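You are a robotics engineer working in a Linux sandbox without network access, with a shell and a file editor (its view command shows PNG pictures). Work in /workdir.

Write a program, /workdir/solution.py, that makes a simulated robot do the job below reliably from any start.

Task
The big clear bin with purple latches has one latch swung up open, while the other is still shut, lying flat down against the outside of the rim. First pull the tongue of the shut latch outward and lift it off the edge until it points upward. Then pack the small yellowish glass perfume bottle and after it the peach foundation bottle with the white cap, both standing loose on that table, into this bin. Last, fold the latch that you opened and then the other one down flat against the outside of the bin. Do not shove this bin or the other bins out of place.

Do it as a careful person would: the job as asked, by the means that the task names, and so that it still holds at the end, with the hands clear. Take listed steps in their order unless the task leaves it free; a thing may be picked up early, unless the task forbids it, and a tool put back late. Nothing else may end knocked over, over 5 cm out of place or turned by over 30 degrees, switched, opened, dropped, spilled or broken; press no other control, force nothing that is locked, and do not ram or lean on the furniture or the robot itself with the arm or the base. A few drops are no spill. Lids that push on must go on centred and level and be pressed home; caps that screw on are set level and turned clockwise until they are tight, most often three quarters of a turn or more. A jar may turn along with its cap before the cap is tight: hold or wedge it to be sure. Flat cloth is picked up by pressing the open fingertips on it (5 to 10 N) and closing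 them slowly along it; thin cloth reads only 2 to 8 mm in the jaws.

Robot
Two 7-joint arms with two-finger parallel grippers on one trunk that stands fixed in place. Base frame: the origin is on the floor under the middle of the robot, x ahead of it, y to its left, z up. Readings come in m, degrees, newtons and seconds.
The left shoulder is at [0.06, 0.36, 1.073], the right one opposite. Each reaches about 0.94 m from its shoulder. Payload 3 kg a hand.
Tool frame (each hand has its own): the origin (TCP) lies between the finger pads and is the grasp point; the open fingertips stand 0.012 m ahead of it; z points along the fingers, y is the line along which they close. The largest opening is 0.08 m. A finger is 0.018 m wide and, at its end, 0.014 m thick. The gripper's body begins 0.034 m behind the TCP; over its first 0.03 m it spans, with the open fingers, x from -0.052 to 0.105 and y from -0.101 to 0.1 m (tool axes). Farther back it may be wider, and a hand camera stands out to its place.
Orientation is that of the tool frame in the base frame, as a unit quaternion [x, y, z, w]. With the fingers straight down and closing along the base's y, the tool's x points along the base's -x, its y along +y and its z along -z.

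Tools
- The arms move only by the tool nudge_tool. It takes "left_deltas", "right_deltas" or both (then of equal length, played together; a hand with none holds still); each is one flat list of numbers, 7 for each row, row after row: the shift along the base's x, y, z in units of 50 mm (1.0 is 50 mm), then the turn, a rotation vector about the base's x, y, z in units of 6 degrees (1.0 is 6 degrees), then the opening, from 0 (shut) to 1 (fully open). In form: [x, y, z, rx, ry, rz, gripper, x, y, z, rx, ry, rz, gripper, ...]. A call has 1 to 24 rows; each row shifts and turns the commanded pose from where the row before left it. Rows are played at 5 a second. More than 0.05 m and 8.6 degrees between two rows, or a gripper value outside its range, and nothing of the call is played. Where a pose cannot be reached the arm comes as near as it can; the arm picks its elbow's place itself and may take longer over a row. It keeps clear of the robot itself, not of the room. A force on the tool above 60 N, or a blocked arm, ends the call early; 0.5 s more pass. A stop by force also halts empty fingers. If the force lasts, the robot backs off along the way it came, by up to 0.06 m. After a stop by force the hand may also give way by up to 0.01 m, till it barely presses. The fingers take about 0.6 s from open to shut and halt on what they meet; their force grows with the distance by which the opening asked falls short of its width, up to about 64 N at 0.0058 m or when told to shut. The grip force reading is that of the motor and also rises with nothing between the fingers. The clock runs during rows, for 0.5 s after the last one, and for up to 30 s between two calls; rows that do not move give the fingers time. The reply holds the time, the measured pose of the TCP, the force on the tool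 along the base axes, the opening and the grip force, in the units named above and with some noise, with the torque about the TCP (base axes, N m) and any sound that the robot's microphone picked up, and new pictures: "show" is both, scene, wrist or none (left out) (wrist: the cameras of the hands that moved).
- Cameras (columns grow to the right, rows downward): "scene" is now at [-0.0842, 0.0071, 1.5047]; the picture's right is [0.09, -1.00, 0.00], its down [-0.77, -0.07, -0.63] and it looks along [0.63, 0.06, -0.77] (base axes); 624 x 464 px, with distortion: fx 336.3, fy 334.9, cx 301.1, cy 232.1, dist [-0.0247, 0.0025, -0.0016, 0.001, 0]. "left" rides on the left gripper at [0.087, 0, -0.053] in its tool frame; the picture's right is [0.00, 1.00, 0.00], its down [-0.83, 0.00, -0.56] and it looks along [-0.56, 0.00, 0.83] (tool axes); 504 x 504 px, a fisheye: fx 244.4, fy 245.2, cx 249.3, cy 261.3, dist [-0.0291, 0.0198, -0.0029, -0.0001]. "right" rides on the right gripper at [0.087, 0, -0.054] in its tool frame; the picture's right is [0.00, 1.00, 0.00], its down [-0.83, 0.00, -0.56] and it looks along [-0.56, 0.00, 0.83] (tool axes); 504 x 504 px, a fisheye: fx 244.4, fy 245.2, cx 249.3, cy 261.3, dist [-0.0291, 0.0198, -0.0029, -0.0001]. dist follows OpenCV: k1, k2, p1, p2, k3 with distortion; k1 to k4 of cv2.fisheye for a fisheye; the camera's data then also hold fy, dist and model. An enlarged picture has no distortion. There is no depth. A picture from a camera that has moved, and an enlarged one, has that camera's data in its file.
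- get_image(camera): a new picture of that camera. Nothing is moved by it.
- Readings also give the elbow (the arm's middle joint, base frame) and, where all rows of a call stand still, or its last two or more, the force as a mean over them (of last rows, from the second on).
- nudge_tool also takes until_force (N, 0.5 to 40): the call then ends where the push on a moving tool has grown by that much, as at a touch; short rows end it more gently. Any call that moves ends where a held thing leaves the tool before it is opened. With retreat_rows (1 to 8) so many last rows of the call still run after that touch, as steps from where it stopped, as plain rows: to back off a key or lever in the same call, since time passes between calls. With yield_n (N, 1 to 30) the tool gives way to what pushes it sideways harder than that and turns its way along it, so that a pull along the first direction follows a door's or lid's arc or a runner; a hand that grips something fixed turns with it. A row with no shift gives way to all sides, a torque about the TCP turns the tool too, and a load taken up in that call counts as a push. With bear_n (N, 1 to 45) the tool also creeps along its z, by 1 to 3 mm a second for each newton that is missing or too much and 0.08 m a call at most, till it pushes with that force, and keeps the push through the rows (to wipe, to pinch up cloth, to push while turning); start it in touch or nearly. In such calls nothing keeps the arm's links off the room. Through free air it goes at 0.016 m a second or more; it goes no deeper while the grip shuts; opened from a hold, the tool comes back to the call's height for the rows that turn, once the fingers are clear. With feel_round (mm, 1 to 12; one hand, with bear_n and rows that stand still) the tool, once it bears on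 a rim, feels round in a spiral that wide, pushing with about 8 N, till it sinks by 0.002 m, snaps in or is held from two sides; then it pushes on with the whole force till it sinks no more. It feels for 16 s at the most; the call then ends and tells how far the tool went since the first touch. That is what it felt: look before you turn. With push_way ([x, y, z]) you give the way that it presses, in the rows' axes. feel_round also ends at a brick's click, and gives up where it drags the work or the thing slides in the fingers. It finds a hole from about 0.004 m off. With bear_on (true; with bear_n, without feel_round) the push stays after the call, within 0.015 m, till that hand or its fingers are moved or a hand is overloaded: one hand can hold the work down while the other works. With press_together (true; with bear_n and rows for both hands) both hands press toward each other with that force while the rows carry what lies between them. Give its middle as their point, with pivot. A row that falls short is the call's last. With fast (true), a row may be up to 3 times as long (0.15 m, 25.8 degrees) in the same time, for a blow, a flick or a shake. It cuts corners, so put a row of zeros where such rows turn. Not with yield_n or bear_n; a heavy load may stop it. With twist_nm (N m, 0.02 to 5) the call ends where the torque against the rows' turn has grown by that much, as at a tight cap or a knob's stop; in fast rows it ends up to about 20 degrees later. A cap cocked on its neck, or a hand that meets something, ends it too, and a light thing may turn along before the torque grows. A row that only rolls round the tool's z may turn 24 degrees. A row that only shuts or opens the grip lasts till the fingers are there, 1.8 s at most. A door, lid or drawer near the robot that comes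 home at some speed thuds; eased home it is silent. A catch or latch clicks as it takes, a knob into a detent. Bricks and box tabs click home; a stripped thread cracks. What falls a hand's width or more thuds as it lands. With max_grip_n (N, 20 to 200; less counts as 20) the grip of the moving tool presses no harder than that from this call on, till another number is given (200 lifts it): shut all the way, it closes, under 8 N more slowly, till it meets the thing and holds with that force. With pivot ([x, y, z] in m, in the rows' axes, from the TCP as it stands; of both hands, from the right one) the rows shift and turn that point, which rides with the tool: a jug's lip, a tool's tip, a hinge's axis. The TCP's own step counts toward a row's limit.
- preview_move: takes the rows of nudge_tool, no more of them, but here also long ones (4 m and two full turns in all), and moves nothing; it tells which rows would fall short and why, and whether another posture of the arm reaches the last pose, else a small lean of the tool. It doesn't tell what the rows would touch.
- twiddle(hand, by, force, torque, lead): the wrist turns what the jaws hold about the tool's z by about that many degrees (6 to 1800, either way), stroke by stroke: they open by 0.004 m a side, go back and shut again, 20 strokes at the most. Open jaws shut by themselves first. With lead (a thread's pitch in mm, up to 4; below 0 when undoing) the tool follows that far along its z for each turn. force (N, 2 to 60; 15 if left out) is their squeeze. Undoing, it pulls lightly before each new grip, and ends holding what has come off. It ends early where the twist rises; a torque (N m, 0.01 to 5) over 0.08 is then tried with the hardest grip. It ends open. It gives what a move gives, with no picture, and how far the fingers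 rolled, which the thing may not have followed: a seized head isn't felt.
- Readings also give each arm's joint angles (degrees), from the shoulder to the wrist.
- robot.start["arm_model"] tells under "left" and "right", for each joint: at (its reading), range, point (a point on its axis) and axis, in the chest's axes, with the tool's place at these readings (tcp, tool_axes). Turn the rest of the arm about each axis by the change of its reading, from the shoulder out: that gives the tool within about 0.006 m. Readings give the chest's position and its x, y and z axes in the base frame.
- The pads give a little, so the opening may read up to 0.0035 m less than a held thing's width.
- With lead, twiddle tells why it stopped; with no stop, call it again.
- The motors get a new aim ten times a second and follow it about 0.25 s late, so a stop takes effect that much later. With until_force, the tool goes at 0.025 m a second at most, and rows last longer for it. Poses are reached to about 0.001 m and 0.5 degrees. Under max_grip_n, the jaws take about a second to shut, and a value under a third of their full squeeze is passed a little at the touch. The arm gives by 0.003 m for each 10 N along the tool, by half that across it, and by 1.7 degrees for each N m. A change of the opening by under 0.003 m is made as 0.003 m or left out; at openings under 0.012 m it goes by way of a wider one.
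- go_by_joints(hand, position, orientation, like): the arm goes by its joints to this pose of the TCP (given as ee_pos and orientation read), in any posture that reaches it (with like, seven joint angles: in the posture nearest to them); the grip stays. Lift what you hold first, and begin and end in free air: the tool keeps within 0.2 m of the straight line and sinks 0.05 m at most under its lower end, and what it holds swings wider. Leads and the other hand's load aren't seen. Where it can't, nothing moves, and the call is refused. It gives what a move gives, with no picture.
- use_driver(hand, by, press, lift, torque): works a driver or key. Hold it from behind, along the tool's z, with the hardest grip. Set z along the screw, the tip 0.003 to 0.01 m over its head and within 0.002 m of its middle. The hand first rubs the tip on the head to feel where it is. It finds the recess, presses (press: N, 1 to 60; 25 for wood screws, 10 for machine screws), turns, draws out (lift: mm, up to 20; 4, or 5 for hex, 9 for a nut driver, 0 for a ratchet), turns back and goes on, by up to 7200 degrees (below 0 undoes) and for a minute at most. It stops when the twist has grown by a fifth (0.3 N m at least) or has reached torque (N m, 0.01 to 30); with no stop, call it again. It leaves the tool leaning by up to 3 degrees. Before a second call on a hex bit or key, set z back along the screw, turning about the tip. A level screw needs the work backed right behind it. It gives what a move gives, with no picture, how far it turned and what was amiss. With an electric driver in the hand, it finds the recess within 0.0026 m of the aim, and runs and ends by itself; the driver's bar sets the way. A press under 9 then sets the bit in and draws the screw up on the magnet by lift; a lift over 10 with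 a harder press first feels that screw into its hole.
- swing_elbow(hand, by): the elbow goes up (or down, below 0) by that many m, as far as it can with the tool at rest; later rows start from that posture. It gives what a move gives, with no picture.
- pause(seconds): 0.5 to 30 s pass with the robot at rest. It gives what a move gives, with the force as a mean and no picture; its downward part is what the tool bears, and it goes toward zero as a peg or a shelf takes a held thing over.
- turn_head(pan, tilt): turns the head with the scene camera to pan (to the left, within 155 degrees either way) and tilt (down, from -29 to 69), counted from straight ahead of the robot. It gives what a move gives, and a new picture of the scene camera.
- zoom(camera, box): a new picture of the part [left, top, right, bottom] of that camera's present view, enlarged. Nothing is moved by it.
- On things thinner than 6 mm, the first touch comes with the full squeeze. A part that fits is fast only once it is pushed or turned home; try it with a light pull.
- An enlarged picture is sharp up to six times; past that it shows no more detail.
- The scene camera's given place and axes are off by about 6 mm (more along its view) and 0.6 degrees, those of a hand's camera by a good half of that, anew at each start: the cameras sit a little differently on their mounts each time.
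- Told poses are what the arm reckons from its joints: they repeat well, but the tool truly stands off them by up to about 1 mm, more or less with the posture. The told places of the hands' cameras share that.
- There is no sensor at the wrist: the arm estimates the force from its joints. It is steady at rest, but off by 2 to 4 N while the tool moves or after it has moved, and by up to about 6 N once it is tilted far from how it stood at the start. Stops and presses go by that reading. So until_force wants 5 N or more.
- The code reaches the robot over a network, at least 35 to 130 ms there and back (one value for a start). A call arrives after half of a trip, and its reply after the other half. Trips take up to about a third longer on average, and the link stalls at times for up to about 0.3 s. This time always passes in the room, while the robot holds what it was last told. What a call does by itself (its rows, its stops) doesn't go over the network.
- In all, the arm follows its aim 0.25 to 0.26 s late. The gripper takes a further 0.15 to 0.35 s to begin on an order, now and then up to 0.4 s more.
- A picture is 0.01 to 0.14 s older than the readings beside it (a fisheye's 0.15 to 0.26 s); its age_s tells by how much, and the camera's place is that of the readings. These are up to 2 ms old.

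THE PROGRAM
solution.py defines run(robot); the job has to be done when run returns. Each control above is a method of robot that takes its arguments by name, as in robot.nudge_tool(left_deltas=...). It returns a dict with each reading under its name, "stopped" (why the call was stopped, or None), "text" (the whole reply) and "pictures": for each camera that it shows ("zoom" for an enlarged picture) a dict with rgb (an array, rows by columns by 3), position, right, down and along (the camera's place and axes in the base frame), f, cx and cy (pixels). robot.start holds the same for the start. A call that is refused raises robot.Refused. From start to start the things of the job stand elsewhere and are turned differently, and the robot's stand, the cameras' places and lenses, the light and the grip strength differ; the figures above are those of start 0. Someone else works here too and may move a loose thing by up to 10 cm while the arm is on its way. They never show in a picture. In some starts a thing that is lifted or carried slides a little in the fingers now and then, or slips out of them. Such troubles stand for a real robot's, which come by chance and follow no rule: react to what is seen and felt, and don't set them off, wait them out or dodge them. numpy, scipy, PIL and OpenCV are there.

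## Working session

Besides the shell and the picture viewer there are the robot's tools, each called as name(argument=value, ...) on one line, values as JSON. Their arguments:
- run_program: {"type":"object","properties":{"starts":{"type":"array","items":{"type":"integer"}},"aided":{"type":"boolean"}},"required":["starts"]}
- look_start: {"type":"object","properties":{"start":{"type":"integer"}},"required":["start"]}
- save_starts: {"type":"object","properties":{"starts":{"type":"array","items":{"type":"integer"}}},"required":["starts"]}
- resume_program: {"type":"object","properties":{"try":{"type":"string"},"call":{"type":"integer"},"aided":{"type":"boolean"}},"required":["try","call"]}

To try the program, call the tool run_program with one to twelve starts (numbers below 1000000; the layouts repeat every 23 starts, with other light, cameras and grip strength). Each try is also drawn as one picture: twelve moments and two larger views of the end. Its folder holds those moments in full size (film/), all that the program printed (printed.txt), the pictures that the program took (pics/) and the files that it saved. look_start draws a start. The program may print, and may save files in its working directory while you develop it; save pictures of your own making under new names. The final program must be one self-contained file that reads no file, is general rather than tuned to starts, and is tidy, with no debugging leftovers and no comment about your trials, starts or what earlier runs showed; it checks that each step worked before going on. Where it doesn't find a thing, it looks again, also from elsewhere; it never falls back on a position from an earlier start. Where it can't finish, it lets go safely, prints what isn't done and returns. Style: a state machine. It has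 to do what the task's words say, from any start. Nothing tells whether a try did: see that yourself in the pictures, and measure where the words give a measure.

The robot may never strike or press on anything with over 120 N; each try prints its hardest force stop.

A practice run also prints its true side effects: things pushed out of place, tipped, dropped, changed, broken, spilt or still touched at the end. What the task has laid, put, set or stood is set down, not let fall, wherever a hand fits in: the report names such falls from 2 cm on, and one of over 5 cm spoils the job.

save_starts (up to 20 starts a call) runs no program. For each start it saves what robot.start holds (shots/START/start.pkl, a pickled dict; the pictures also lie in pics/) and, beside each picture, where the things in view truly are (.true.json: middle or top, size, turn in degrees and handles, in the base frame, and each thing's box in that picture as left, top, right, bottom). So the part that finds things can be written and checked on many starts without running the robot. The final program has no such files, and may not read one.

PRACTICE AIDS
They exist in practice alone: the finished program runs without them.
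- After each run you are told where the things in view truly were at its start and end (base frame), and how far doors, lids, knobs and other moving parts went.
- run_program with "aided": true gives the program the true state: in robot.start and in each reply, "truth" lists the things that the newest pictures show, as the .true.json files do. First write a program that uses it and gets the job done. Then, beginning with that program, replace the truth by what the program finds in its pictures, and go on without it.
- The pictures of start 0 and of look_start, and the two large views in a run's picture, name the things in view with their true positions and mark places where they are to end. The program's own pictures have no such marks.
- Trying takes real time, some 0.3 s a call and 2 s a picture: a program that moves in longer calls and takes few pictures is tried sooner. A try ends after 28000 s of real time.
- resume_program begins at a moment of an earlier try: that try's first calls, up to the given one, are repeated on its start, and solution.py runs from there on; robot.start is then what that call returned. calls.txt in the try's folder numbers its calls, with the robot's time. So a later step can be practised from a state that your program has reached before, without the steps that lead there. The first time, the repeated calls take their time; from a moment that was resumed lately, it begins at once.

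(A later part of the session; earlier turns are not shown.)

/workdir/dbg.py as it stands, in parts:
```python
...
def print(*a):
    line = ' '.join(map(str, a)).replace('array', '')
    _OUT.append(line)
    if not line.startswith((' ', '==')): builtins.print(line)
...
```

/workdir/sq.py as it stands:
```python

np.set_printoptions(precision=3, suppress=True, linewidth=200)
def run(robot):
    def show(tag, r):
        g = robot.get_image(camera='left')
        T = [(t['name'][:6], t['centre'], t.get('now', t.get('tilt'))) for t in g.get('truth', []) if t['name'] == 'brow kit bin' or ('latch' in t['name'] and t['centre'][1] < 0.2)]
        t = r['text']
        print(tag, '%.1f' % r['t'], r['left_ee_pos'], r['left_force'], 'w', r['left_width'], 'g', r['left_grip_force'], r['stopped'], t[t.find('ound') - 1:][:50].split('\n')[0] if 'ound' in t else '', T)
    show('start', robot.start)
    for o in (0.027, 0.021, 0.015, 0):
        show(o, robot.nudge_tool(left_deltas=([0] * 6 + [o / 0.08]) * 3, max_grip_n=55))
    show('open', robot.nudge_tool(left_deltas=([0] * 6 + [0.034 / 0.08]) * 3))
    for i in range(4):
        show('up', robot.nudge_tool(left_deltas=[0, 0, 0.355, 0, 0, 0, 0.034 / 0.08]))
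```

```bash
cd /workdir && (echo "import numpy as np"; sed -n 1,9p sq.py; cat <<'EOF'
    def mv(tag, d, o, n=1, **k): show(tag, robot.nudge_tool(left_deltas=[*(np.array(d[:3]) / 50 / n), *(np.array(d[3:] or [0, 0, 0]) / 6 / n), o / 80] * n + [0, 0, 0, 0, 0, 0, o / 80] * 2, **k))
    robot.zoom(camera='left', box=[170, 260, 330, 420])
    for i in range(3): mv('up4', [0, 0, 4], 34, 2)
    robot.zoom(camera='left', box=[170, 260, 330, 420])
    mv('down12', [0, 0, -12], 34, 4)
    for i in range(3): mv('down4', [0, 0, -4], 34, 2)
    mv('out5', [0, -5, 0], 34, 2)
    mv('up24', [0, 0, 24], 34, 6)
EOF
) > solution.py; grep -n "def finger_at" -A14 src/c_latch.py
```

```text
38:    def finger_at(self, out, up, dip, opening=MAX_OPENING):
39-        """The pose that puts the end of the outer finger's pad so many mm from the hinge."""
40-        axes = self.hand(dip)
41-        inward = axes[:, 1] * np.sign(axes[:, 1] @ (UP - self.out))
42-        return self.at(out * MM, up * MM) + inward * opening / 2 - FINGERTIP * axes[:, 2], axes
43-
44-    def readings(self):
45-        """The latch, and the same outline read end for end if a latch can stand so."""
46-        other = Latch(self.tongue(TONGUE_LENGTH - BARREL_RADIUS), self.out, (self.angle + 270) % 360 - 90)
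47-        return [self, other] if abs(other.angle - 90) < 110 else [self]
48-
49-    def hull(self):
50-        a = np.linspace(0, 2 * np.pi, 12, endpoint=False)[:, None]
51-        ring = np.cos(a) * self.out + np.sin(a) * UP
52-        section = np.vstack([self.hinge + BARREL_RADIUS * ring,
```

resume_program(try="077_start297615", call=334, aided=true)

```text
start 297615: the program ran to its end; ended at 476 s after 21 calls; force stops 0; side effects: none; picture: runs/081_start297615/film.png
truly, at the start (base frame, m): purple bin latch middle [0.722, 0.104, 0.914], turned to 0.0 degrees (shut 0.0, open 180.0); slim perfume bottle middle [0.836, -0.3, 0.791], turned -16.0 degrees; brow kit bin middle [0.718, 0.292, 0.836], turned 1.0 degrees; peach foundation bottle middle [0.671, -0.248, 0.805], turned 68.0 degrees; purple bin latch middle [0.713, 0.48, 0.931], turned to 180.0 degrees (shut 0.0, open 180.0)
truly, at the end (base frame, m): purple bin latch middle [0.724, 0.099, 0.914], turned to 0.0 degrees (shut 0.0, open 180.0); slim perfume bottle middle [0.741, 0.342, 0.843], turned -4.0 degrees; brow kit bin middle [0.718, 0.287, 0.836], turned 2.0 degrees; peach foundation bottle middle [0.669, 0.339, 0.857], turned -120.0 degrees; purple bin latch middle [0.713, 0.474, 0.931], turned to 180.0 degrees (shut 0.0, open 180.0); navy brow kit middle [0.752, 0.195, 0.828], turned 110.0 degrees; mascara bag middle [0.774, 0.205, 0.804], turned 92.0 degrees; mascara bag middle [0.668, 0.203, 0.804], turned 89.0 degrees; mascara bag middle [0.775, 0.207, 0.768], turned 92.0 degrees; mascara bag middle [0.667, 0.205, 0.768], turned 91.0 degrees; blush lip balm middle [0.904, 0.159, 0.838], turned -4.0 degrees; blush lip balm middle [0.931, 0.131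, 0.838], turned 166.0 degrees; peach lip balm middle [0.883, 0.153, 0.759], turned 1.0 degrees; lip balm bag middle [0.939, 0.133, 0.809], turned 3.0 degrees; peach lip balm middle [0.965, 0.152, 0.838], turned 9.0 degrees; lip balm bag middle [0.938, 0.133, 0.769], turned 1.0 degrees
truly, parts that move: purple bin latch turns from 0 (shut) to 180 (open) degrees: 0 at the start, 0 to 0 on the way, 0 at the end; purple bin latch turns from 0 (shut) to 180 (open) degrees: 180 at the start, 180 to 180 on the way, 180 at the end; purple bin latch turns from 0 (shut) to 180 (open) degrees: 2.4 at the start, -0 to 2.5 on the way, 0 at the end; purple bin latch turns from 0 (shut) to 180 (open) degrees: 180 at the start, 180 to 180 on the way, 180 at the end; purple bin latch turns from 0 (shut) to 180 (open) degrees: 2.4 at the start, 2.4 to 2.4 on the way, 2.4 at the end; purple bin latch turns from 0 (shut) to 180 (open) degrees: 180 at the start, 180 to 180 on the way, 180 at the end; purple bin latch turns from 0 (shut) to 180 (open) degrees: 2.5 at the start, 2.5 to 2.5 on the way, 2.5 at the end; purple bin latch turns from 0 (shut) to 180 (open) degrees: 180 at the start, 180 to 180 on the way, 180 at the end
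start 459.9 [0.7236, 0.1129, 0.9069] [1.5, 0.3, -6.0] w 0.034 g 0.0 None  [('purple', [0.724, 0.098, 0.914], 2.4), ('brow k', [0.718, 0.287, 0.836], 0)]
up4 461.7 [0.7237, 0.1132, 0.9086] [-0.3, 1.6, -13.5] w 0.0337 g 0.0 None  [('purple', [0.724, 0.099, 0.916], 2.4), ('brow k', [0.718, 0.287, 0.836], 0)]
up4 463.2 [0.7235, 0.1134, 0.9123] [2.8, 2.7, -14.8] w 0.0337 g 0.1 None  [('purple', [0.724, 0.099, 0.92], 2.5), ('brow k', [0.718, 0.286, 0.838], 1)]
up4 464.7 [0.723, 0.1135, 0.9168] [1.1, 0.5, -13.9] w 0.0337 g 0.1 None  [('purple', [0.723, 0.099, 0.924], 2.5), ('brow k', [0.718, 0.285, 0.84], 2)]
down12 466.7 [0.7235, 0.1128, 0.9068] [-0.1, -1.2, -7.0] w 0.0344 g 1.2 None  [('purple', [0.724, 0.098, 0.914], 2.5), ('brow k', [0.718, 0.286, 0.836], 0)]
down4 468.2 [0.7235, 0.1129, 0.9066] [-1.5, -1.7, 2.9] w 0.0344 g 1.4 None  [('purple', [0.724, 0.098, 0.914], 2.5), ('brow k', [0.718, 0.286, 0.836], 0)]
down4 469.7 [0.7235, 0.1129, 0.9065] [-3.8, -1.1, 10.6] w 0.034 g 0.7 None  [('purple', [0.724, 0.098, 0.914], 2.5), ('brow k', [0.718, 0.286, 0.836], 0)]
down4 472.0 [0.7234, 0.1133, 0.8955] [1.0, -0.7, 2.9] w 0.034 g 0.2 None  [('purple', [0.724, 0.099, 0.914], -0.0), ('brow k', [0.718, 0.287, 0.836], 0)]
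out5 473.4 [0.7231, 0.1081, 0.8959] [0.8, 1.7, -0.2] w 0.034 g 0.1 None  [('purple', [0.724, 0.099, 0.914], 0.0), ('brow k', [0.718, 0.287, 0.836], 0)]
up24 475.7 [0.7236, 0.1083, 0.9201] [0.8, 2.0, -1.7] w 0.034 g 0.1 None  [('purple', [0.724, 0.099, 0.914], 0.0), ('brow k', [0.718, 0.287, 0.836], 0)]
```

```bash
cd /workdir && python3 - <<'EOF'
import glob, cv2, numpy as np
fs = sorted(glob.glob('runs/081*/pics/*zoom*.png')); print(fs)
cv2.imwrite('v/o.png', np.hstack([cv2.resize(cv2.imread(f), (480, 480)) for f in fs]))
EOF
```

```text
['runs/081_start297615/pics/382_zoom.png', 'runs/081_start297615/pics/389_zoom.png']
```

View /workdir/v/o.png

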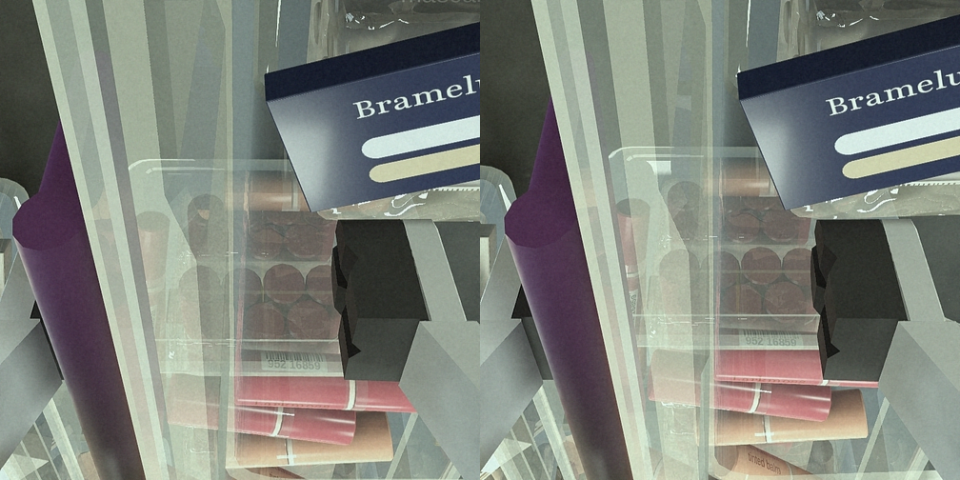

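```bash
cd /workdir && ls && wc -l src/*.py && cat src/j_job.py
```

```text
brief.py
col.py
collect.py
crop.py
d_load.py
d_log.py
dbg.py
dev.py
drop.py
dropin.py
e1.py
e10.py
e11.py
e12.py
e13.py
e14.py
e15.py
e16.py
e2.py
e3.py
e4.py
e5.py
e6.py
e7.py
e8.py
e9.py
ed.py
ev.py
g.py
hz.py
lbrief.py
lib.py
lint.py
mont.py
nook.py
nosqueeze.py
only_find.py
only_latch.py
ortho.py
pics
pressdbg.py
probe.py
pur.py
resume.py
resume2.py
resume3.py
runs
shots
solution.py
solution_clean_v10.py
solution_clean_v11.py
solution_clean_v7.py
solution_clean_v9.py
sq.py
src
src_v1
src_v10
src_v11
src_v2
src_v3
src_v4
src_v5
src_v6
src_v7
src_v8
src_v9
standwall.py
start0
t13.py
t_blk.py
t_blk2.py
t_bot.py
t_brace.py
t_c18.py
t_c2.py
t_c3.py
t_c4.py
t_c5.py
t_c6.py
t_cap.py
t_cap2.py
t_carve.py
t_col.py
t_f.py
t_fit.py
t_fit2.py
t_hi.py
t_inbin.py
t_kit.py
t_l2.py
t_lat.py
t_lat2.py
t_m.py
t_map.py
t_map2.py
t_mc.py
t_mc2.py
t_ov.py
t_ox.py
t_ox2.py
t_ox3.py
t_pair.py
t_plan.py
t_reach.py
t_ref.py
t_rim.py
t_show.py
t_tight.py
tr.py
tr.sh
tr2.py
under.py
v
wall.py
  112 src/a_base.py
   90 src/b_picture.py
  167 src/c_latch.py
  326 src/d_table.py
   75 src/e_bin.py
  161 src/g_arm.py
  289 src/h_plan.py
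  645 src/j_job.py
 1865 total


# ---------------------------------------------------------------- the job

class State(Enum):
    FIND_BIN = auto()
    PULL_TONGUE = auto()
    LIFT_TONGUE = auto()
    FIND_CARTONS = auto()
    SURVEY_TABLE = auto()
    PICK = auto()
    RAKE = auto()
    PULL_OUT = auto()
    SET_ASIDE = auto()
    STOW = auto()
    CHECK_PACKED = auto()
    FOLD_LATCH = auto()
    PRESS_HOME = auto()
    DONE = auto()
    GIVEN_UP = auto()


AFTER_TROUBLE = {
    State.FIND_BIN: State.FIND_BIN,
    State.PULL_TONGUE: State.FIND_BIN,
    State.LIFT_TONGUE: State.FIND_BIN,
    State.FIND_CARTONS: State.FIND_BIN,
    State.SURVEY_TABLE: State.SURVEY_TABLE,
    State.PICK: State.SURVEY_TABLE,
    State.RAKE: State.SURVEY_TABLE,
    State.PULL_OUT: State.SURVEY_TABLE,
    State.SET_ASIDE: State.SURVEY_TABLE,
    State.STOW: State.FIND_BIN,
    State.CHECK_PACKED: State.SURVEY_TABLE,
    State.FOLD_LATCH: State.FIND_BIN,
    State.PRESS_HOME: State.FIND_BIN,
}
MOST_TROUBLES = {State.PICK: 15, State.RAKE: 6, State.SET_ASIDE: 10, State.STOW: 10, State.FOLD_LATCH: 5}   # else 3
MOST_STATES = 160

# Views of a latch from well above: how far outside the bin, and how far short of the latch.
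HIGH_VIEWS = (0.19, 0.1), (0.11, -0.03), (-0.08, 0.05)
# Close views of it: dip and swing.
CALIBRATION_VIEWS = (90, 40), (85, 10), (60, -10), (55, 30), (30, 20), (30, -25)
QUICK_VIEWS = (90, 40), (75, 20), (65, -5)

# A latch's angles.
SHUT_ANGLE = 5.5         # under this it is in its catch
HANGING_ANGLE = 25       # under this it hangs before its catch
OPEN_ANGLE = 168

# Where the end of the outer finger's pad goes: mm outward and upward from the hinge.
# To hook the tongue, each with the hand's dip:
HOOK_IN = (14, -41, 55), (-13, -41, 55), (-13, -38.5, 66)
# To lift it, each under the angle that it brings the tongue to:
SWEEP_UP = {-90: (-12.5, -41), 15: (-12, -35), 30: (-2.5, -33), 57: (4, -27), 90: (8, -17), 120: (7, -8),
            144: (8, 8), 165: (5, 14), 180: (0, 17)}
SWEEP_DIP = 55
# To fold it:
SWEEP_DOWN = (-24, 10), (-2, 10), (6, 6), (12, 2), (14, -5), (12.5, -10), (11, -15), (10, -26)
FOLD_OPENING = 0.034
# To press it home, and to back the bin's other end meanwhile:
PRESS_FROM = 16, -23
BACK_FROM = 7, -11
PRESS_DIP = 70
PRESS_TRAVELS = 0.034, 0.041, 0.044    # of each hand, attempt by attempt; the arms give by most of it

# Heights of the empty hand over the table.
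TRAVEL_HEIGHT = 0.30
HOVER_HEIGHT = 0.24

SURE = 0.33              # least score at which a bottle counts as seen
NOOK_RADIUS = 0.09       # a bottle so near another bin gets a look from straight above


class Job:
    def __init__(self, robot):
        self.robot = robot
        self.arms = [Arm(robot, side) for side in ('left', 'right')]
        self.lookout_height = min(arm.rest[0][2] for arm in self.arms) - 0.08
        self.bin = None
        self.table = None
        self.bin_spots = []
        self.loose = {}          # bottles by kind
        self.packed = {}
        self.unseen_in_bin = {}  # bottles that left the fingers over the bin and have not been seen since
        self.blocked = []        # poses at which a hand met something on its way to a bottle
        self.doubted = []        # places at which a glance did not find a bottle again
        self.misses = []         # places at which a close look did not find the bottle to pack next
        self.tried_spots = []    # at which that bottle has been set aside
        self.move = None         # of the bottle in the hand
        self.opened = False
        self.folded = 0
        self.troubles = Counter()

    # ------------------------------------------------------------ the state machine

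    def run(self):
        state = State.FIND_BIN
        for _ in range(MOST_STATES):
            if state in (State.DONE, State.GIVEN_UP):
                break
            try:
                state = getattr(self, state.name.lower())()
            except Exception as trouble:
                print(f'{state.name}: {trouble}')
                self.troubles[state] += 1
                self.withdraw()
                state = AFTER_TROUBLE[state] if self.troubles[state] < MOST_TROUBLES.get(state, 3) else State.GIVEN_UP
        self.withdraw()
        print('Done.' if state is State.DONE else 'Not done: ' + '; '.join(self.left_to_do()) + '.')

    def left_to_do(self):
        return (([] if self.opened else ['open the shut latch'])
                + [f'pack the {kind.name}' for kind in self.to_pack()]
                + ['fold the latch that was shut', 'fold the other latch'][self.folded:])

    def to_pack(self):
        return [kind for kind in (PERFUME, FOUNDATION) if kind not in self.packed]

    def next_step(self):
        if not self.to_pack():
            return State.FOLD_LATCH if self.folded < 2 else State.DONE
        angle = self.bin.latch(0).angle
        if self.opened and angle > OPEN_ANGLE:
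            return State.FIND_CARTONS
        return State.PULL_TONGUE if angle < SHUT_ANGLE else State.LIFT_TONGUE

    def make_safe(self):
        """Set a bottle that is still held back on the table: on a free place near where it was, or else there."""
        if self.move is None:
            return
        grip = self.move.grip
        arm, planner = grip.arm, self.planner(grip.kind)
        spots = sorted(planner.free_spots(), key=lambda spot: np.linalg.norm(spot - self.move.grasp[0]))
        targets = (target for spot in spots for target, _ in planner.set_downs(grip, spot))
        for target in (*islice(targets, 1), self.move.grasp):
            try:
                self.set_down(target)
            except (Trouble, self.robot.Refused) as trouble:
                print(f'setting the bottle down: {trouble}')
            if self.move is None:
                return
        arm.follow([lifted(arm.aim, self.over_table(0) - arm.aim[0][2])], step=0.005, until_force=6)
        self.let_go()

    def withdraw(self):
        self.make_safe()
        for arm in self.arms:
            try:
                self.park(arm)
            except (Trouble, self.robot.Refused) as trouble:
                print(f'withdrawing: {trouble}')

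    # ------------------------------------------------------------ getting about and looking

    def over_table(self, height):
        return self.bin.centre[2] + height

    def travel_height(self):
        return self.over_table(TRAVEL_HEIGHT) if self.bin else self.lookout_height

    def park(self, arm):
        if np.linalg.norm(arm.aim[0] - arm.rest[0]) < 0.05:
            return
        arrived = arm.follow(arm.route(arm.rest, self.travel_height()))
        if not arrived and arm.pose[0][2] < self.travel_height() - 0.02:
            raise arm.stoppage()
        if not arrived or arm.is_tangled():
            arm.untangle()

    def use(self, arm):
        """Get the other arm out of this one's way."""
        for other in self.arms:
            if other is not arm:
                self.park(other)
        return arm

    def best_arm(self, pose):
        return self.use(max(self.arms, key=lambda arm: arm.spare_reach(pose)))

    def pictures_from(self, arm, poses):
        """Pictures from those of the poses that the arm gets to."""
        pictures = []
        for pose in poses:
            way = [pose] if pictures else arm.route(pose, self.travel_height())
            if arm.can_follow(way):
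                arm.go(way[0], step=0.03)
                arm.opening = MAX_OPENING
                arm.arrive(*way)
                pictures.append(arm.look())
        return pictures

    def look_at(self, arm, target, distance, slope, swings):
        pictures = self.pictures_from(arm, [arm.view_of(target, distance, slope, swing) for swing in swings])
        if len(pictures) < 2:
            raise Trouble(f'the {arm.side} hand gets no view of {np.round(target, 2)}')
        return [self.table.view(picture) for picture in pictures]

    def measure(self, arm, latch):
        """Look at a latch closely. A hand's first look also calibrates its camera."""
        calibrate = arm.mount is None
        views = CALIBRATION_VIEWS if calibrate else QUICK_VIEWS
        pictures = self.pictures_from(arm, [arm.leaned(latch.view(*view), latch.hinge) for view in views])
        mount = np.zeros(6) if calibrate else arm.mount
        latch, arm.mount = measure_latch(pictures, latch, 0.008 if self.bin else 0.2, mount, calibrate)
        return latch

    def remeasure(self, arm, index):
        self.bin.latches[index] = self.measure(arm, self.bin.latch(index))
        return self.bin.latch(index)

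    def planner(self, *kinds):
        """A planner that keeps clear of all bottles but those of the given kinds."""
        others = [bottle for bottle in (*self.loose.values(), *self.packed.values()) if bottle.kind not in kinds]
        return Planner(self.arms, self.bin, self.table, self.bin_spots, others, self.blocked, self.tried_spots)

    # ------------------------------------------------------------ finding things

    def expected_latches(self):
        """The two latches roughly: as last measured, or else where the first pictures show them."""
        if self.bin:
            return self.bin.latches
        return self.sight_latches([Picture(data) for data in self.robot.start['pictures'].values()])

    def search_latches(self):
        """The two latches roughly, from a sweep of each hand's camera."""
        pictures = []
        for arm in self.arms:
            over = level(arm.shoulder) + self.lookout_height * UP
            poses = [(over + 0.5 * way, hand_down(way)) for way in heading([-35, 0, 35])]
            pictures += self.pictures_from(self.use(arm), poses)
        return self.sight_latches(pictures)

    def sight_latches(self, far_pictures):
        """Pictures from afar may leave the latches' height open. Settle it before a hand comes near them."""
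        pictures = []
        for guess in reversed(find_latch_pair(far_pictures)):
            over = level(guess.hinge) + self.lookout_height * UP
            poses = [(over + out * guess.out - short * guess.ahead, guess.hand(90)) for out, short in HIGH_VIEWS]
            arm = self.best_arm(poses[0])
            pictures += self.pictures_from(arm, map(arm.drawn_in, poses))
        return find_latch_pair(pictures)

    def measure_bin(self, guesses):
        if not guesses:
            raise Trouble('no bin with two purple latches is in view')
        latches = []
        for guess in guesses:
            if self.bin:
                guess = replace(guess, hinge=level(guess.hinge) + self.over_table(HINGE_HEIGHT) * UP)
            latches.append(self.measure(self.best_arm(guess.view(45, 0)), guess))
        latches = min(([first, second] for first in latches[0].readings() for second in latches[1].readings()),
                      key=lambda both: abs(both[0].hinge[2] - both[1].hinge[2]) > 0.008)
        apart = latches[1].hinge - latches[0].hinge
        if abs(np.linalg.norm(apart) - HINGE_SPAN) > 0.012 or abs(apart[2]) > 0.008:
            raise Trouble('the purple things are not the latches of the big bin')
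        if self.bin:
            return Bin(sorted(latches, key=lambda latch: -latch.out @ self.bin.latches[0].out))
        return Bin(sorted(latches, key=lambda latch: latch.angle))

    def find_bin(self):
        try:
            self.bin = self.measure_bin(self.expected_latches())
        except Trouble as trouble:
            print(f'Searching for the bin, since {trouble}.')
            self.bin = self.measure_bin(self.search_latches())
        self.table = self.table or TableMap(self.bin.centre - 0.42 * self.bin.axes[:, 1])
        return self.next_step()

    def find_cartons(self):
        """Look for level places in the bin. Those seen before still count if a bottle now hides them."""
        latch = self.bin.latch(0)
        over = self.bin.centre + (RIM_HEIGHT + 0.1) * UP
        arm = self.best_arm((over, hand_down(latch.ahead)))
        for shifts in ((-0.06, 0.06), (-0.1, 0, 0.1)):
            poses = [arm.drawn_in((over + shift * latch.out, hand_down(latch.ahead))) for shift in shifts]
            pictures = self.pictures_from(arm, poses)
            spots = find_cartons(pictures, self.bin.centre, self.bin.axes) if len(pictures) > 1 else []
            if len(spots) >= len(self.bin_spots):
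                self.bin_spots = spots
            if len(self.bin_spots) > 2:
                break
        if not self.bin_spots:
            raise Trouble('no level place for the bottles is seen in the bin')
        return State.CHECK_PACKED if self.to_pack()[0] in self.unseen_in_bin else State.SURVEY_TABLE

    def survey_table(self):
        """Find the loose bottles and the bare table: beside the shut latch first, then all round the bin."""
        self.loose = {}
        latch = self.bin.latch(0)
        everywhere = grid(self.table.around, 0.9, 0.005).reshape(-1, 3)
        everywhere = everywhere[cdist(everywhere, [arm.shoulder for arm in self.arms]).min(1) < 1.0]
        everywhere = everywhere[count_near(everywhere, self.misses, 0.08) < 2]
        for out, ahead in ((0.27, 0), (0.1, -0.15), (0.5, -0.15), (0.75, 0), (-0.19, -0.3), (-0.55, 0)):
            target = latch.at(out, -HINGE_HEIGHT) + ahead * latch.ahead
            try:
                arm = self.best_arm((target + 0.2 * latch.out, hand_down(latch.ahead)))
                views = self.look_at(arm, target, 0.55, 36, (-30, 0, 30))
            except Trouble:
                continue
            for view in views:
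                self.table.add(view)
            on_table = (self.table.at(self.table.room(), everywhere) > -0.08) & ~self.bin.covers(everywhere, -0.015)
            for kind in self.to_pack():
                if kind not in self.loose and on_table.any():
                    bottle, sure = find_bottle(views, kind, everywhere[on_table])
< truncated lines 432-454 >
....3, 32), (0.33, 15)):
            views = self.look_at(arm, level(near) + self.over_table(0.08) * UP, distance, slope, (-35, 0, 35))
            bottle, sure = max((find_bottle(views, kind, places + height * UP, on_table=False) for height in heights),
                               key=lambda found: found[1])
            if sure > SURE:
                self.packed[kind] = bottle
                return True
        return False

    # ------------------------------------------------------------ the latches

    def opening_arm(self):
        return self.best_arm(self.bin.latch(0).view(45, 0))

    def come_down_to(self, arm, pose):
        """Bring the hand down beside a latch, feeling for anything in the way."""
        above = raised(pose, self.over_table(HOVER_HEIGHT))
        arm.opening = MAX_OPENING
        arm.arrive(*arm.route(above, above[0][2]))
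        arm.arrive(pose, step=0.005, until_force=12)

    def pull_tongue(self):
        """Lever the tongue out of its catch, the way a bottle opener works.

        The back of the outer pad hooks the tongue's end, and the hand tilts till its palm bears on the hinge.
        So the catch's force stays within the hand, and the bin is not dragged along when the hand rolls outward.
        """
        arm = self.opening_arm()
        latch = self.remeasure(arm, 0)
        for tilt in (12, 13, 14):
            outside, behind, hooked = (latch.finger_at(*step) for step in HOOK_IN)
            clamped = swung(hooked, latch.tongue(TONGUE_LENGTH), np.cross(hooked[1][:, 2], latch.ahead), tilt)
            pulled, eased = (swung(pose, latch.hinge, np.cross(latch.out, UP), 20) for pose in (clamped, hooked))
            self.come_down_to(arm, outside)
            try:
                arm.go(behind, hooked, step=0.004, swing=3, settle=1)
                arm.go(clamped, swing=1, settle=2)
                arm.go(pulled, eased, swing=2)
            finally:
                arm.follow([latch.finger_at(-6, *HOOK_IN[0][1:]), outside], step=0.004, swing=3)
            latch = self.remeasure(arm, 0)
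            if latch.angle >= SHUT_ANGLE:
                return State.LIFT_TONGUE
        raise Trouble('the tongue does not come out of its catch')

    def lift_tongue(self):
        """Swing the loose tongue up with one finger."""
        arm = self.opening_arm()
        latch = self.bin.latch(0)
        for _ in range(3):
            first = max(angle for angle in SWEEP_UP if angle < latch.angle - 20)
            path = [latch.finger_at(*point, SWEEP_DIP) for angle, point in SWEEP_UP.items() if angle >= first]
            self.come_down_to(arm, shifted(path[0], 0.035 * latch.out))
            arm.go(*path, step=0.004, settle=1)
            arm.go(shifted(arm.aim, 0.03 * latch.out), step=0.01)
            latch = self.remeasure(arm, 0)
            if latch.angle > OPEN_ANGLE:
                self.opened = True
                return self.next_step()
        raise Trouble(f'the latch only opened to {latch.angle:.0f} degrees')

    def latch_to_fold(self):
        """The latch whose turn it is, measured anew, and the arm that saw it."""
        latch = self.bin.latch(self.folded)
        arm = self.best_arm((latch.hinge, latch.hand(90)))
        return self.remeasure(arm, self.folded), arm

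    def note_folded(self, latch):
        if latch.angle >= SHUT_ANGLE:
            raise Trouble(f'the latch still stands off by {latch.angle:.0f} degrees')
        self.folded += 1
        return self.next_step()

    def fold_latch(self):
        latch, arm = self.latch_to_fold()
        if latch.angle >= SHUT_ANGLE:
            self.fold_down(arm, latch)
            latch, _ = self.latch_to_fold()
        return State.PRESS_HOME if SHUT_ANGLE <= latch.angle < HANGING_ANGLE else self.note_folded(latch)

    def fold_down(self, arm, latch):
        """Push the tongue out and down with one finger, then squeeze it home against the wall."""
        for along in (0, 0.015, 0.03):
            at = latch.nearer(along)
            above = at.finger_at(SWEEP_DOWN[0][0], 45, 90, FOLD_OPENING)
            path = [at.finger_at(*point, 90, FOLD_OPENING) for point in SWEEP_DOWN]
            if arm.reaches(above, *path, raised(path[-1], above[0][2])):
                break
        arm.opening = FOLD_OPENING
        arm.arrive(*arm.route(above, above[0][2]))
        arm.arrive(path[0], step=0.012)
        arm.go(*path[1:], step=0.004, settle=1)
        for opening in (0.027, 0.021, 0.015, 0):
            arm.jaws(opening, max_grip_n=55)
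        arm.jaws(FOLD_OPENING)
        arm.go(raised(arm.aim, above[0][2]), step=0.02)

    def press_home(self):
        """Where the catch is too stiff for the jaws, one arm pushes the tongue and the other backs the bin."""
        latch = self.bin.latch(self.folded)
        other_end = Latch(latch.at(-HINGE_SPAN, 0), -latch.out, 0.0)
        presser, backer = self.arms if latch.out[1] > 0 else self.arms[::-1]
        poses = {backer: self.push_pose(backer, other_end, BACK_FROM, (0.064, 0.09)),
                 presser: self.push_pose(presser, latch, PRESS_FROM, (0.03,))}
        self.use(backer)
        for arm, pose in poses.items():
            self.come_down_to(arm, pose)
        outward = PRESS_TRAVELS[self.troubles[State.PRESS_HOME]] * latch.out
        shift_together(self.robot, {presser: -outward, backer: outward})
        shift_together(self.robot, {presser: outward, backer: -outward})
        for arm in self.arms:
            arm.arrive(raised(arm.aim, self.over_table(HOVER_HEIGHT)), step=0.02)
        return self.note_folded(self.latch_to_fold()[0])

    @staticmethod
    def push_pose(arm, latch, point, alongs):
        """A pose from which to push on an end of the bin, leaned no more than the arm's reach calls for."""
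        for lean, along in product((0, 12, 24, 34), alongs):
            at = latch.nearer(along)
            pose = swung(at.finger_at(*point, PRESS_DIP), at.at(0, point[1] * MM), np.cross(at.ahead, UP), lean)
            if arm.reaches(pose):
                return pose
        raise Trouble(f'the {arm.side} hand does not reach its end of the bin')

    # ------------------------------------------------------------ the bottles

    def pick(self):
        """Take the next bottle; or the other one, to set it aside, if it may be what is in the way."""
        kind = self.to_pack()[0]
        bottle = self.look_closely(kind)
        move = self.choose_move(bottle, pack=True)
        for other in list(self.loose.values()):
            if move is None and other.kind is not kind and self.hinders(other, bottle):
                bottle = self.look_closely(other.kind)
                move = self.choose_move(bottle, pack=False)
        if move is None:
            return State.PULL_OUT if self.loose[kind].standing else State.RAKE

        arm = self.use(move.grip.arm)
        arm.opening = move.grip.opening
        self.approach(arm, lifted(move.grasp, APPROACH))
        self.confirm_place(arm, bottle)
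        self.feel_to(arm, move.grasp)
        arm.jaws(0, max_grip_n=35)
        self.move = move
        self.carry([lifted(arm.aim, 0.02)], step=0.008)
        return State.STOW if self.bin.covers(move.result.middle) else State.SET_ASIDE

    def hinders(self, other, bottle):
        return (np.linalg.norm(other.middle - bottle.middle) < 0.15
                or any(self.planner(bottle.kind, other.kind).moves(bottle))
                or not self.planner(bottle.kind).strokes(bottle))

    def look_closely(self, kind):
        near = level(self.loose[kind].middle) + self.over_table(0) * UP
        arm = self.best_arm((near + 0.2 * self.bin.latch(0).out, hand_down(self.bin.axes[:, 0])))
        for distance, slope, swings in ((0.31, 38, (-35, 0, 35)), (0.34, 25, (50, 15, -15, -50))):
            views = self.look_at(arm, near + 0.04 * UP, distance, slope, swings)
            for view in views:
                self.table.add(view)
            bottle, sure = find_bottle(views, kind, grid(near, 0.15, 0.005).reshape(-1, 3))
            if sure > SURE:
                self.loose[kind] = bottle
                if bottle.standing and cdist(self.planner().guessed, [bottle.middle]).min(initial=1.0) < NOOK_RADIUS:
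                    self.look_down_on(arm, bottle)
                return bottle
        self.misses.append(near)
        raise Trouble(f'the {kind.name} is not where it was seen')

    def look_down_on(self, arm, bottle):
        """See the room between a bottle and the bins behind it, which the bottle hides in slanting views."""
        for picture in self.pictures_from(arm, [arm.view_of(bottle.base, 0.35, 0, 105)]):
            view = self.table.view(picture)
            self.table.add(view)
            bottle.nook = map_nook(view, bottle)

    def choose_move(self, bottle, pack):
        """The best move that the robot says it can make, or None."""
        planner = self.planner(bottle.kind)
        for move in islice(planner.moves(bottle, pack), 90):
            arm = self.use(move.grip.arm)
            way = [*self.way_to(arm, lifted(move.grasp, APPROACH)), move.grasp]
            if arm.can_follow(way):
                if arm.can_follow([*way, *planner.carry(move.grip, move.grasp, move.target), move.target]):
                    return move
        return None

    def way_to(self, arm, pose):
        return arm.route(pose, self.over_table(HOVER_HEIGHT + 0.02))

    def approach(self, arm, pose):
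        arm.go(*self.way_to(arm, pose)[:-1])
        self.feel_to(arm, pose, step=0.025)

    def feel_to(self, arm, pose, step=0.005):
        if not arm.follow([pose], step=step, settle=2, until_force=9):
            self.blocked.append(arm.pose)
            raise arm.stoppage()

    def begin_stroke(self, opening):
        """Choose a stroke for the next bottle, and bring the hand to its entry."""
        kind = self.to_pack()[0]
        for stroke in self.planner(kind).strokes(self.loose[kind])[:30]:
            arm, end = self.use(stroke.arm), shifted(stroke.start, stroke.draw)
            if arm.can_follow([*self.way_to(arm, stroke.entry), stroke.start, end]):
                arm.opening = opening
                self.approach(arm, stroke.entry)
                return stroke, arm
        raise Trouble(f'no hand gets at the {kind.name}')

    def end_stroke(self, stroke):
        stroke.arm.go(lifted(stroke.arm.aim, 0.04), step=0.015)
        before = self.loose[self.to_pack()[0]]
        if np.linalg.norm(self.look_closely(before.kind).middle - before.middle) < 0.003:
            self.blocked.append(stroke.entry)
            raise Trouble(f'the {before.kind.name} does not come along')
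        return State.PICK

    def rake(self):
        """Draw a lying bottle that no hand can take out into the open."""
        stroke, arm = self.begin_stroke(0.0)
        arm.follow([raised(stroke.start, stroke.entry[0][2])], step=0.004, until_force=6)
        if not arm.follow([lifted(arm.aim, stroke.start[0][2] - arm.aim[0][2])], step=0.003, until_force=5):
            arm.follow([lifted(arm.aim, -0.002)])
        arm.follow([shifted(arm.aim, stroke.draw)], step=0.004, until_force=25)
        return self.end_stroke(stroke)

    def pull_out(self):
        """Slide a bottle that stands under a bin's rim out into the open."""
        stroke, arm = self.begin_stroke(BOTTLE_OPENING)
        arm.follow([stroke.start], step=0.004, settle=2, until_force=7)
        arm.jaws(0, max_grip_n=20)
        arm.follow([shifted(arm.aim, stroke.draw)], step=0.004, until_force=15)
        arm.jaws(arm.width + 0.008)
        arm.jaws(BOTTLE_OPENING)
        return self.end_stroke(stroke)

    def confirm_place(self, arm, bottle):
        """Glance at the bottle from over it; not twice, if a closer look has shown it to be where it was."""
        if any(np.linalg.norm(bottle.middle - place) < 0.006 for place in self.doubted):
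            return
        view = self.table.view(arm.look())
        near = grid(level(bottle.middle) + self.over_table(0) * UP, 0.045, 0.003).reshape(-1, 3)
        seen, sure = find_bottle([view], bottle.kind, near, standing=[bottle.standing])
        if sure < 0.15 or np.linalg.norm(np.cross(seen.middle - bottle.middle, bottle.axis)) > 0.01:
            self.doubted.append(bottle.middle)
            raise Trouble(f'the {bottle.kind.name} seems to have moved')

    def check_held(self):
        """Tell by the jaws whether the bottle is still in them, once they have had the time to close."""
        grip = self.move.grip
        arm, kind = grip.arm, grip.kind
        if 'left the tool' in (arm.reply['stopped'] or ''):
            arm.jaws(0)
        if abs(arm.width - 2 * kind.radius) > 0.012:
            self.let_go()
            raise Trouble(f'the {kind.name} is not in the fingers')

    def carry(self, poses, step=0.025, **options):
        arm = self.move.grip.arm
        self.check_held()
        arrived = arm.follow(poses, step=step, swing=6, settle=2, **options)
        arm.aim, stoppage = arm.pose, arm.stoppage()
        self.check_held()
        if not arrived:
            raise stoppage

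    def set_down(self, pose):
        """Carry the held bottle to a pose and lower it till it rests, which takes two touches at one height."""
        grip = self.move.grip
        arm, last = grip.arm, np.inf
        *across, above = self.planner(grip.kind).carry(grip, arm.aim, pose)
        self.carry(across)
        self.carry([above], until_force=15)
        for _ in range(5):
            touched = not arm.follow([lifted(pose, -SOUNDING)], step=0.003, until_force=5)
            self.check_held()
            if not touched:
                self.table.rule_out(pose[0])
                raise Trouble('there is nothing under the bottle')
            if last - arm.pose[0][2] < 0.002:
                break
            last = arm.pose[0][2]
        if last > pose[0][2] + SLIDE:
            raise Trouble('something is in the way of the bottle')
        self.let_go()

    def let_go(self):
        move, self.move = self.move, None
        arm, kind = move.grip.arm, move.grip.kind
        if self.bin.covers(arm.pose[0], 0.02):
            self.unseen_in_bin[kind] = Bottle(kind, level(arm.pose[0]) + self.bin_spots[0][2] * UP, UP)
        arm.jaws(arm.width + 0.008)
        arm.jaws(move.grip.opening)
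        arm.follow([arm.drawn_in(lifted(arm.aim, 0.04))], step=0.015)

    def set_aside(self):
        bottle = self.move.result
        self.set_down(self.move.target)
        self.loose[bottle.kind] = bottle
        self.tried_spots.append(bottle.middle)
        return State.PICK

    def stow(self):
        kind = self.move.grip.kind
        self.set_down(self.move.target)
        del self.loose[kind]
        self.misses, self.tried_spots = [], []
        return State.CHECK_PACKED

    def check_packed(self):
        return self.next_step() if self.is_in_bin(self.to_pack()[0]) else State.SURVEY_TABLE


def run(robot):
    Job(robot).run()
```

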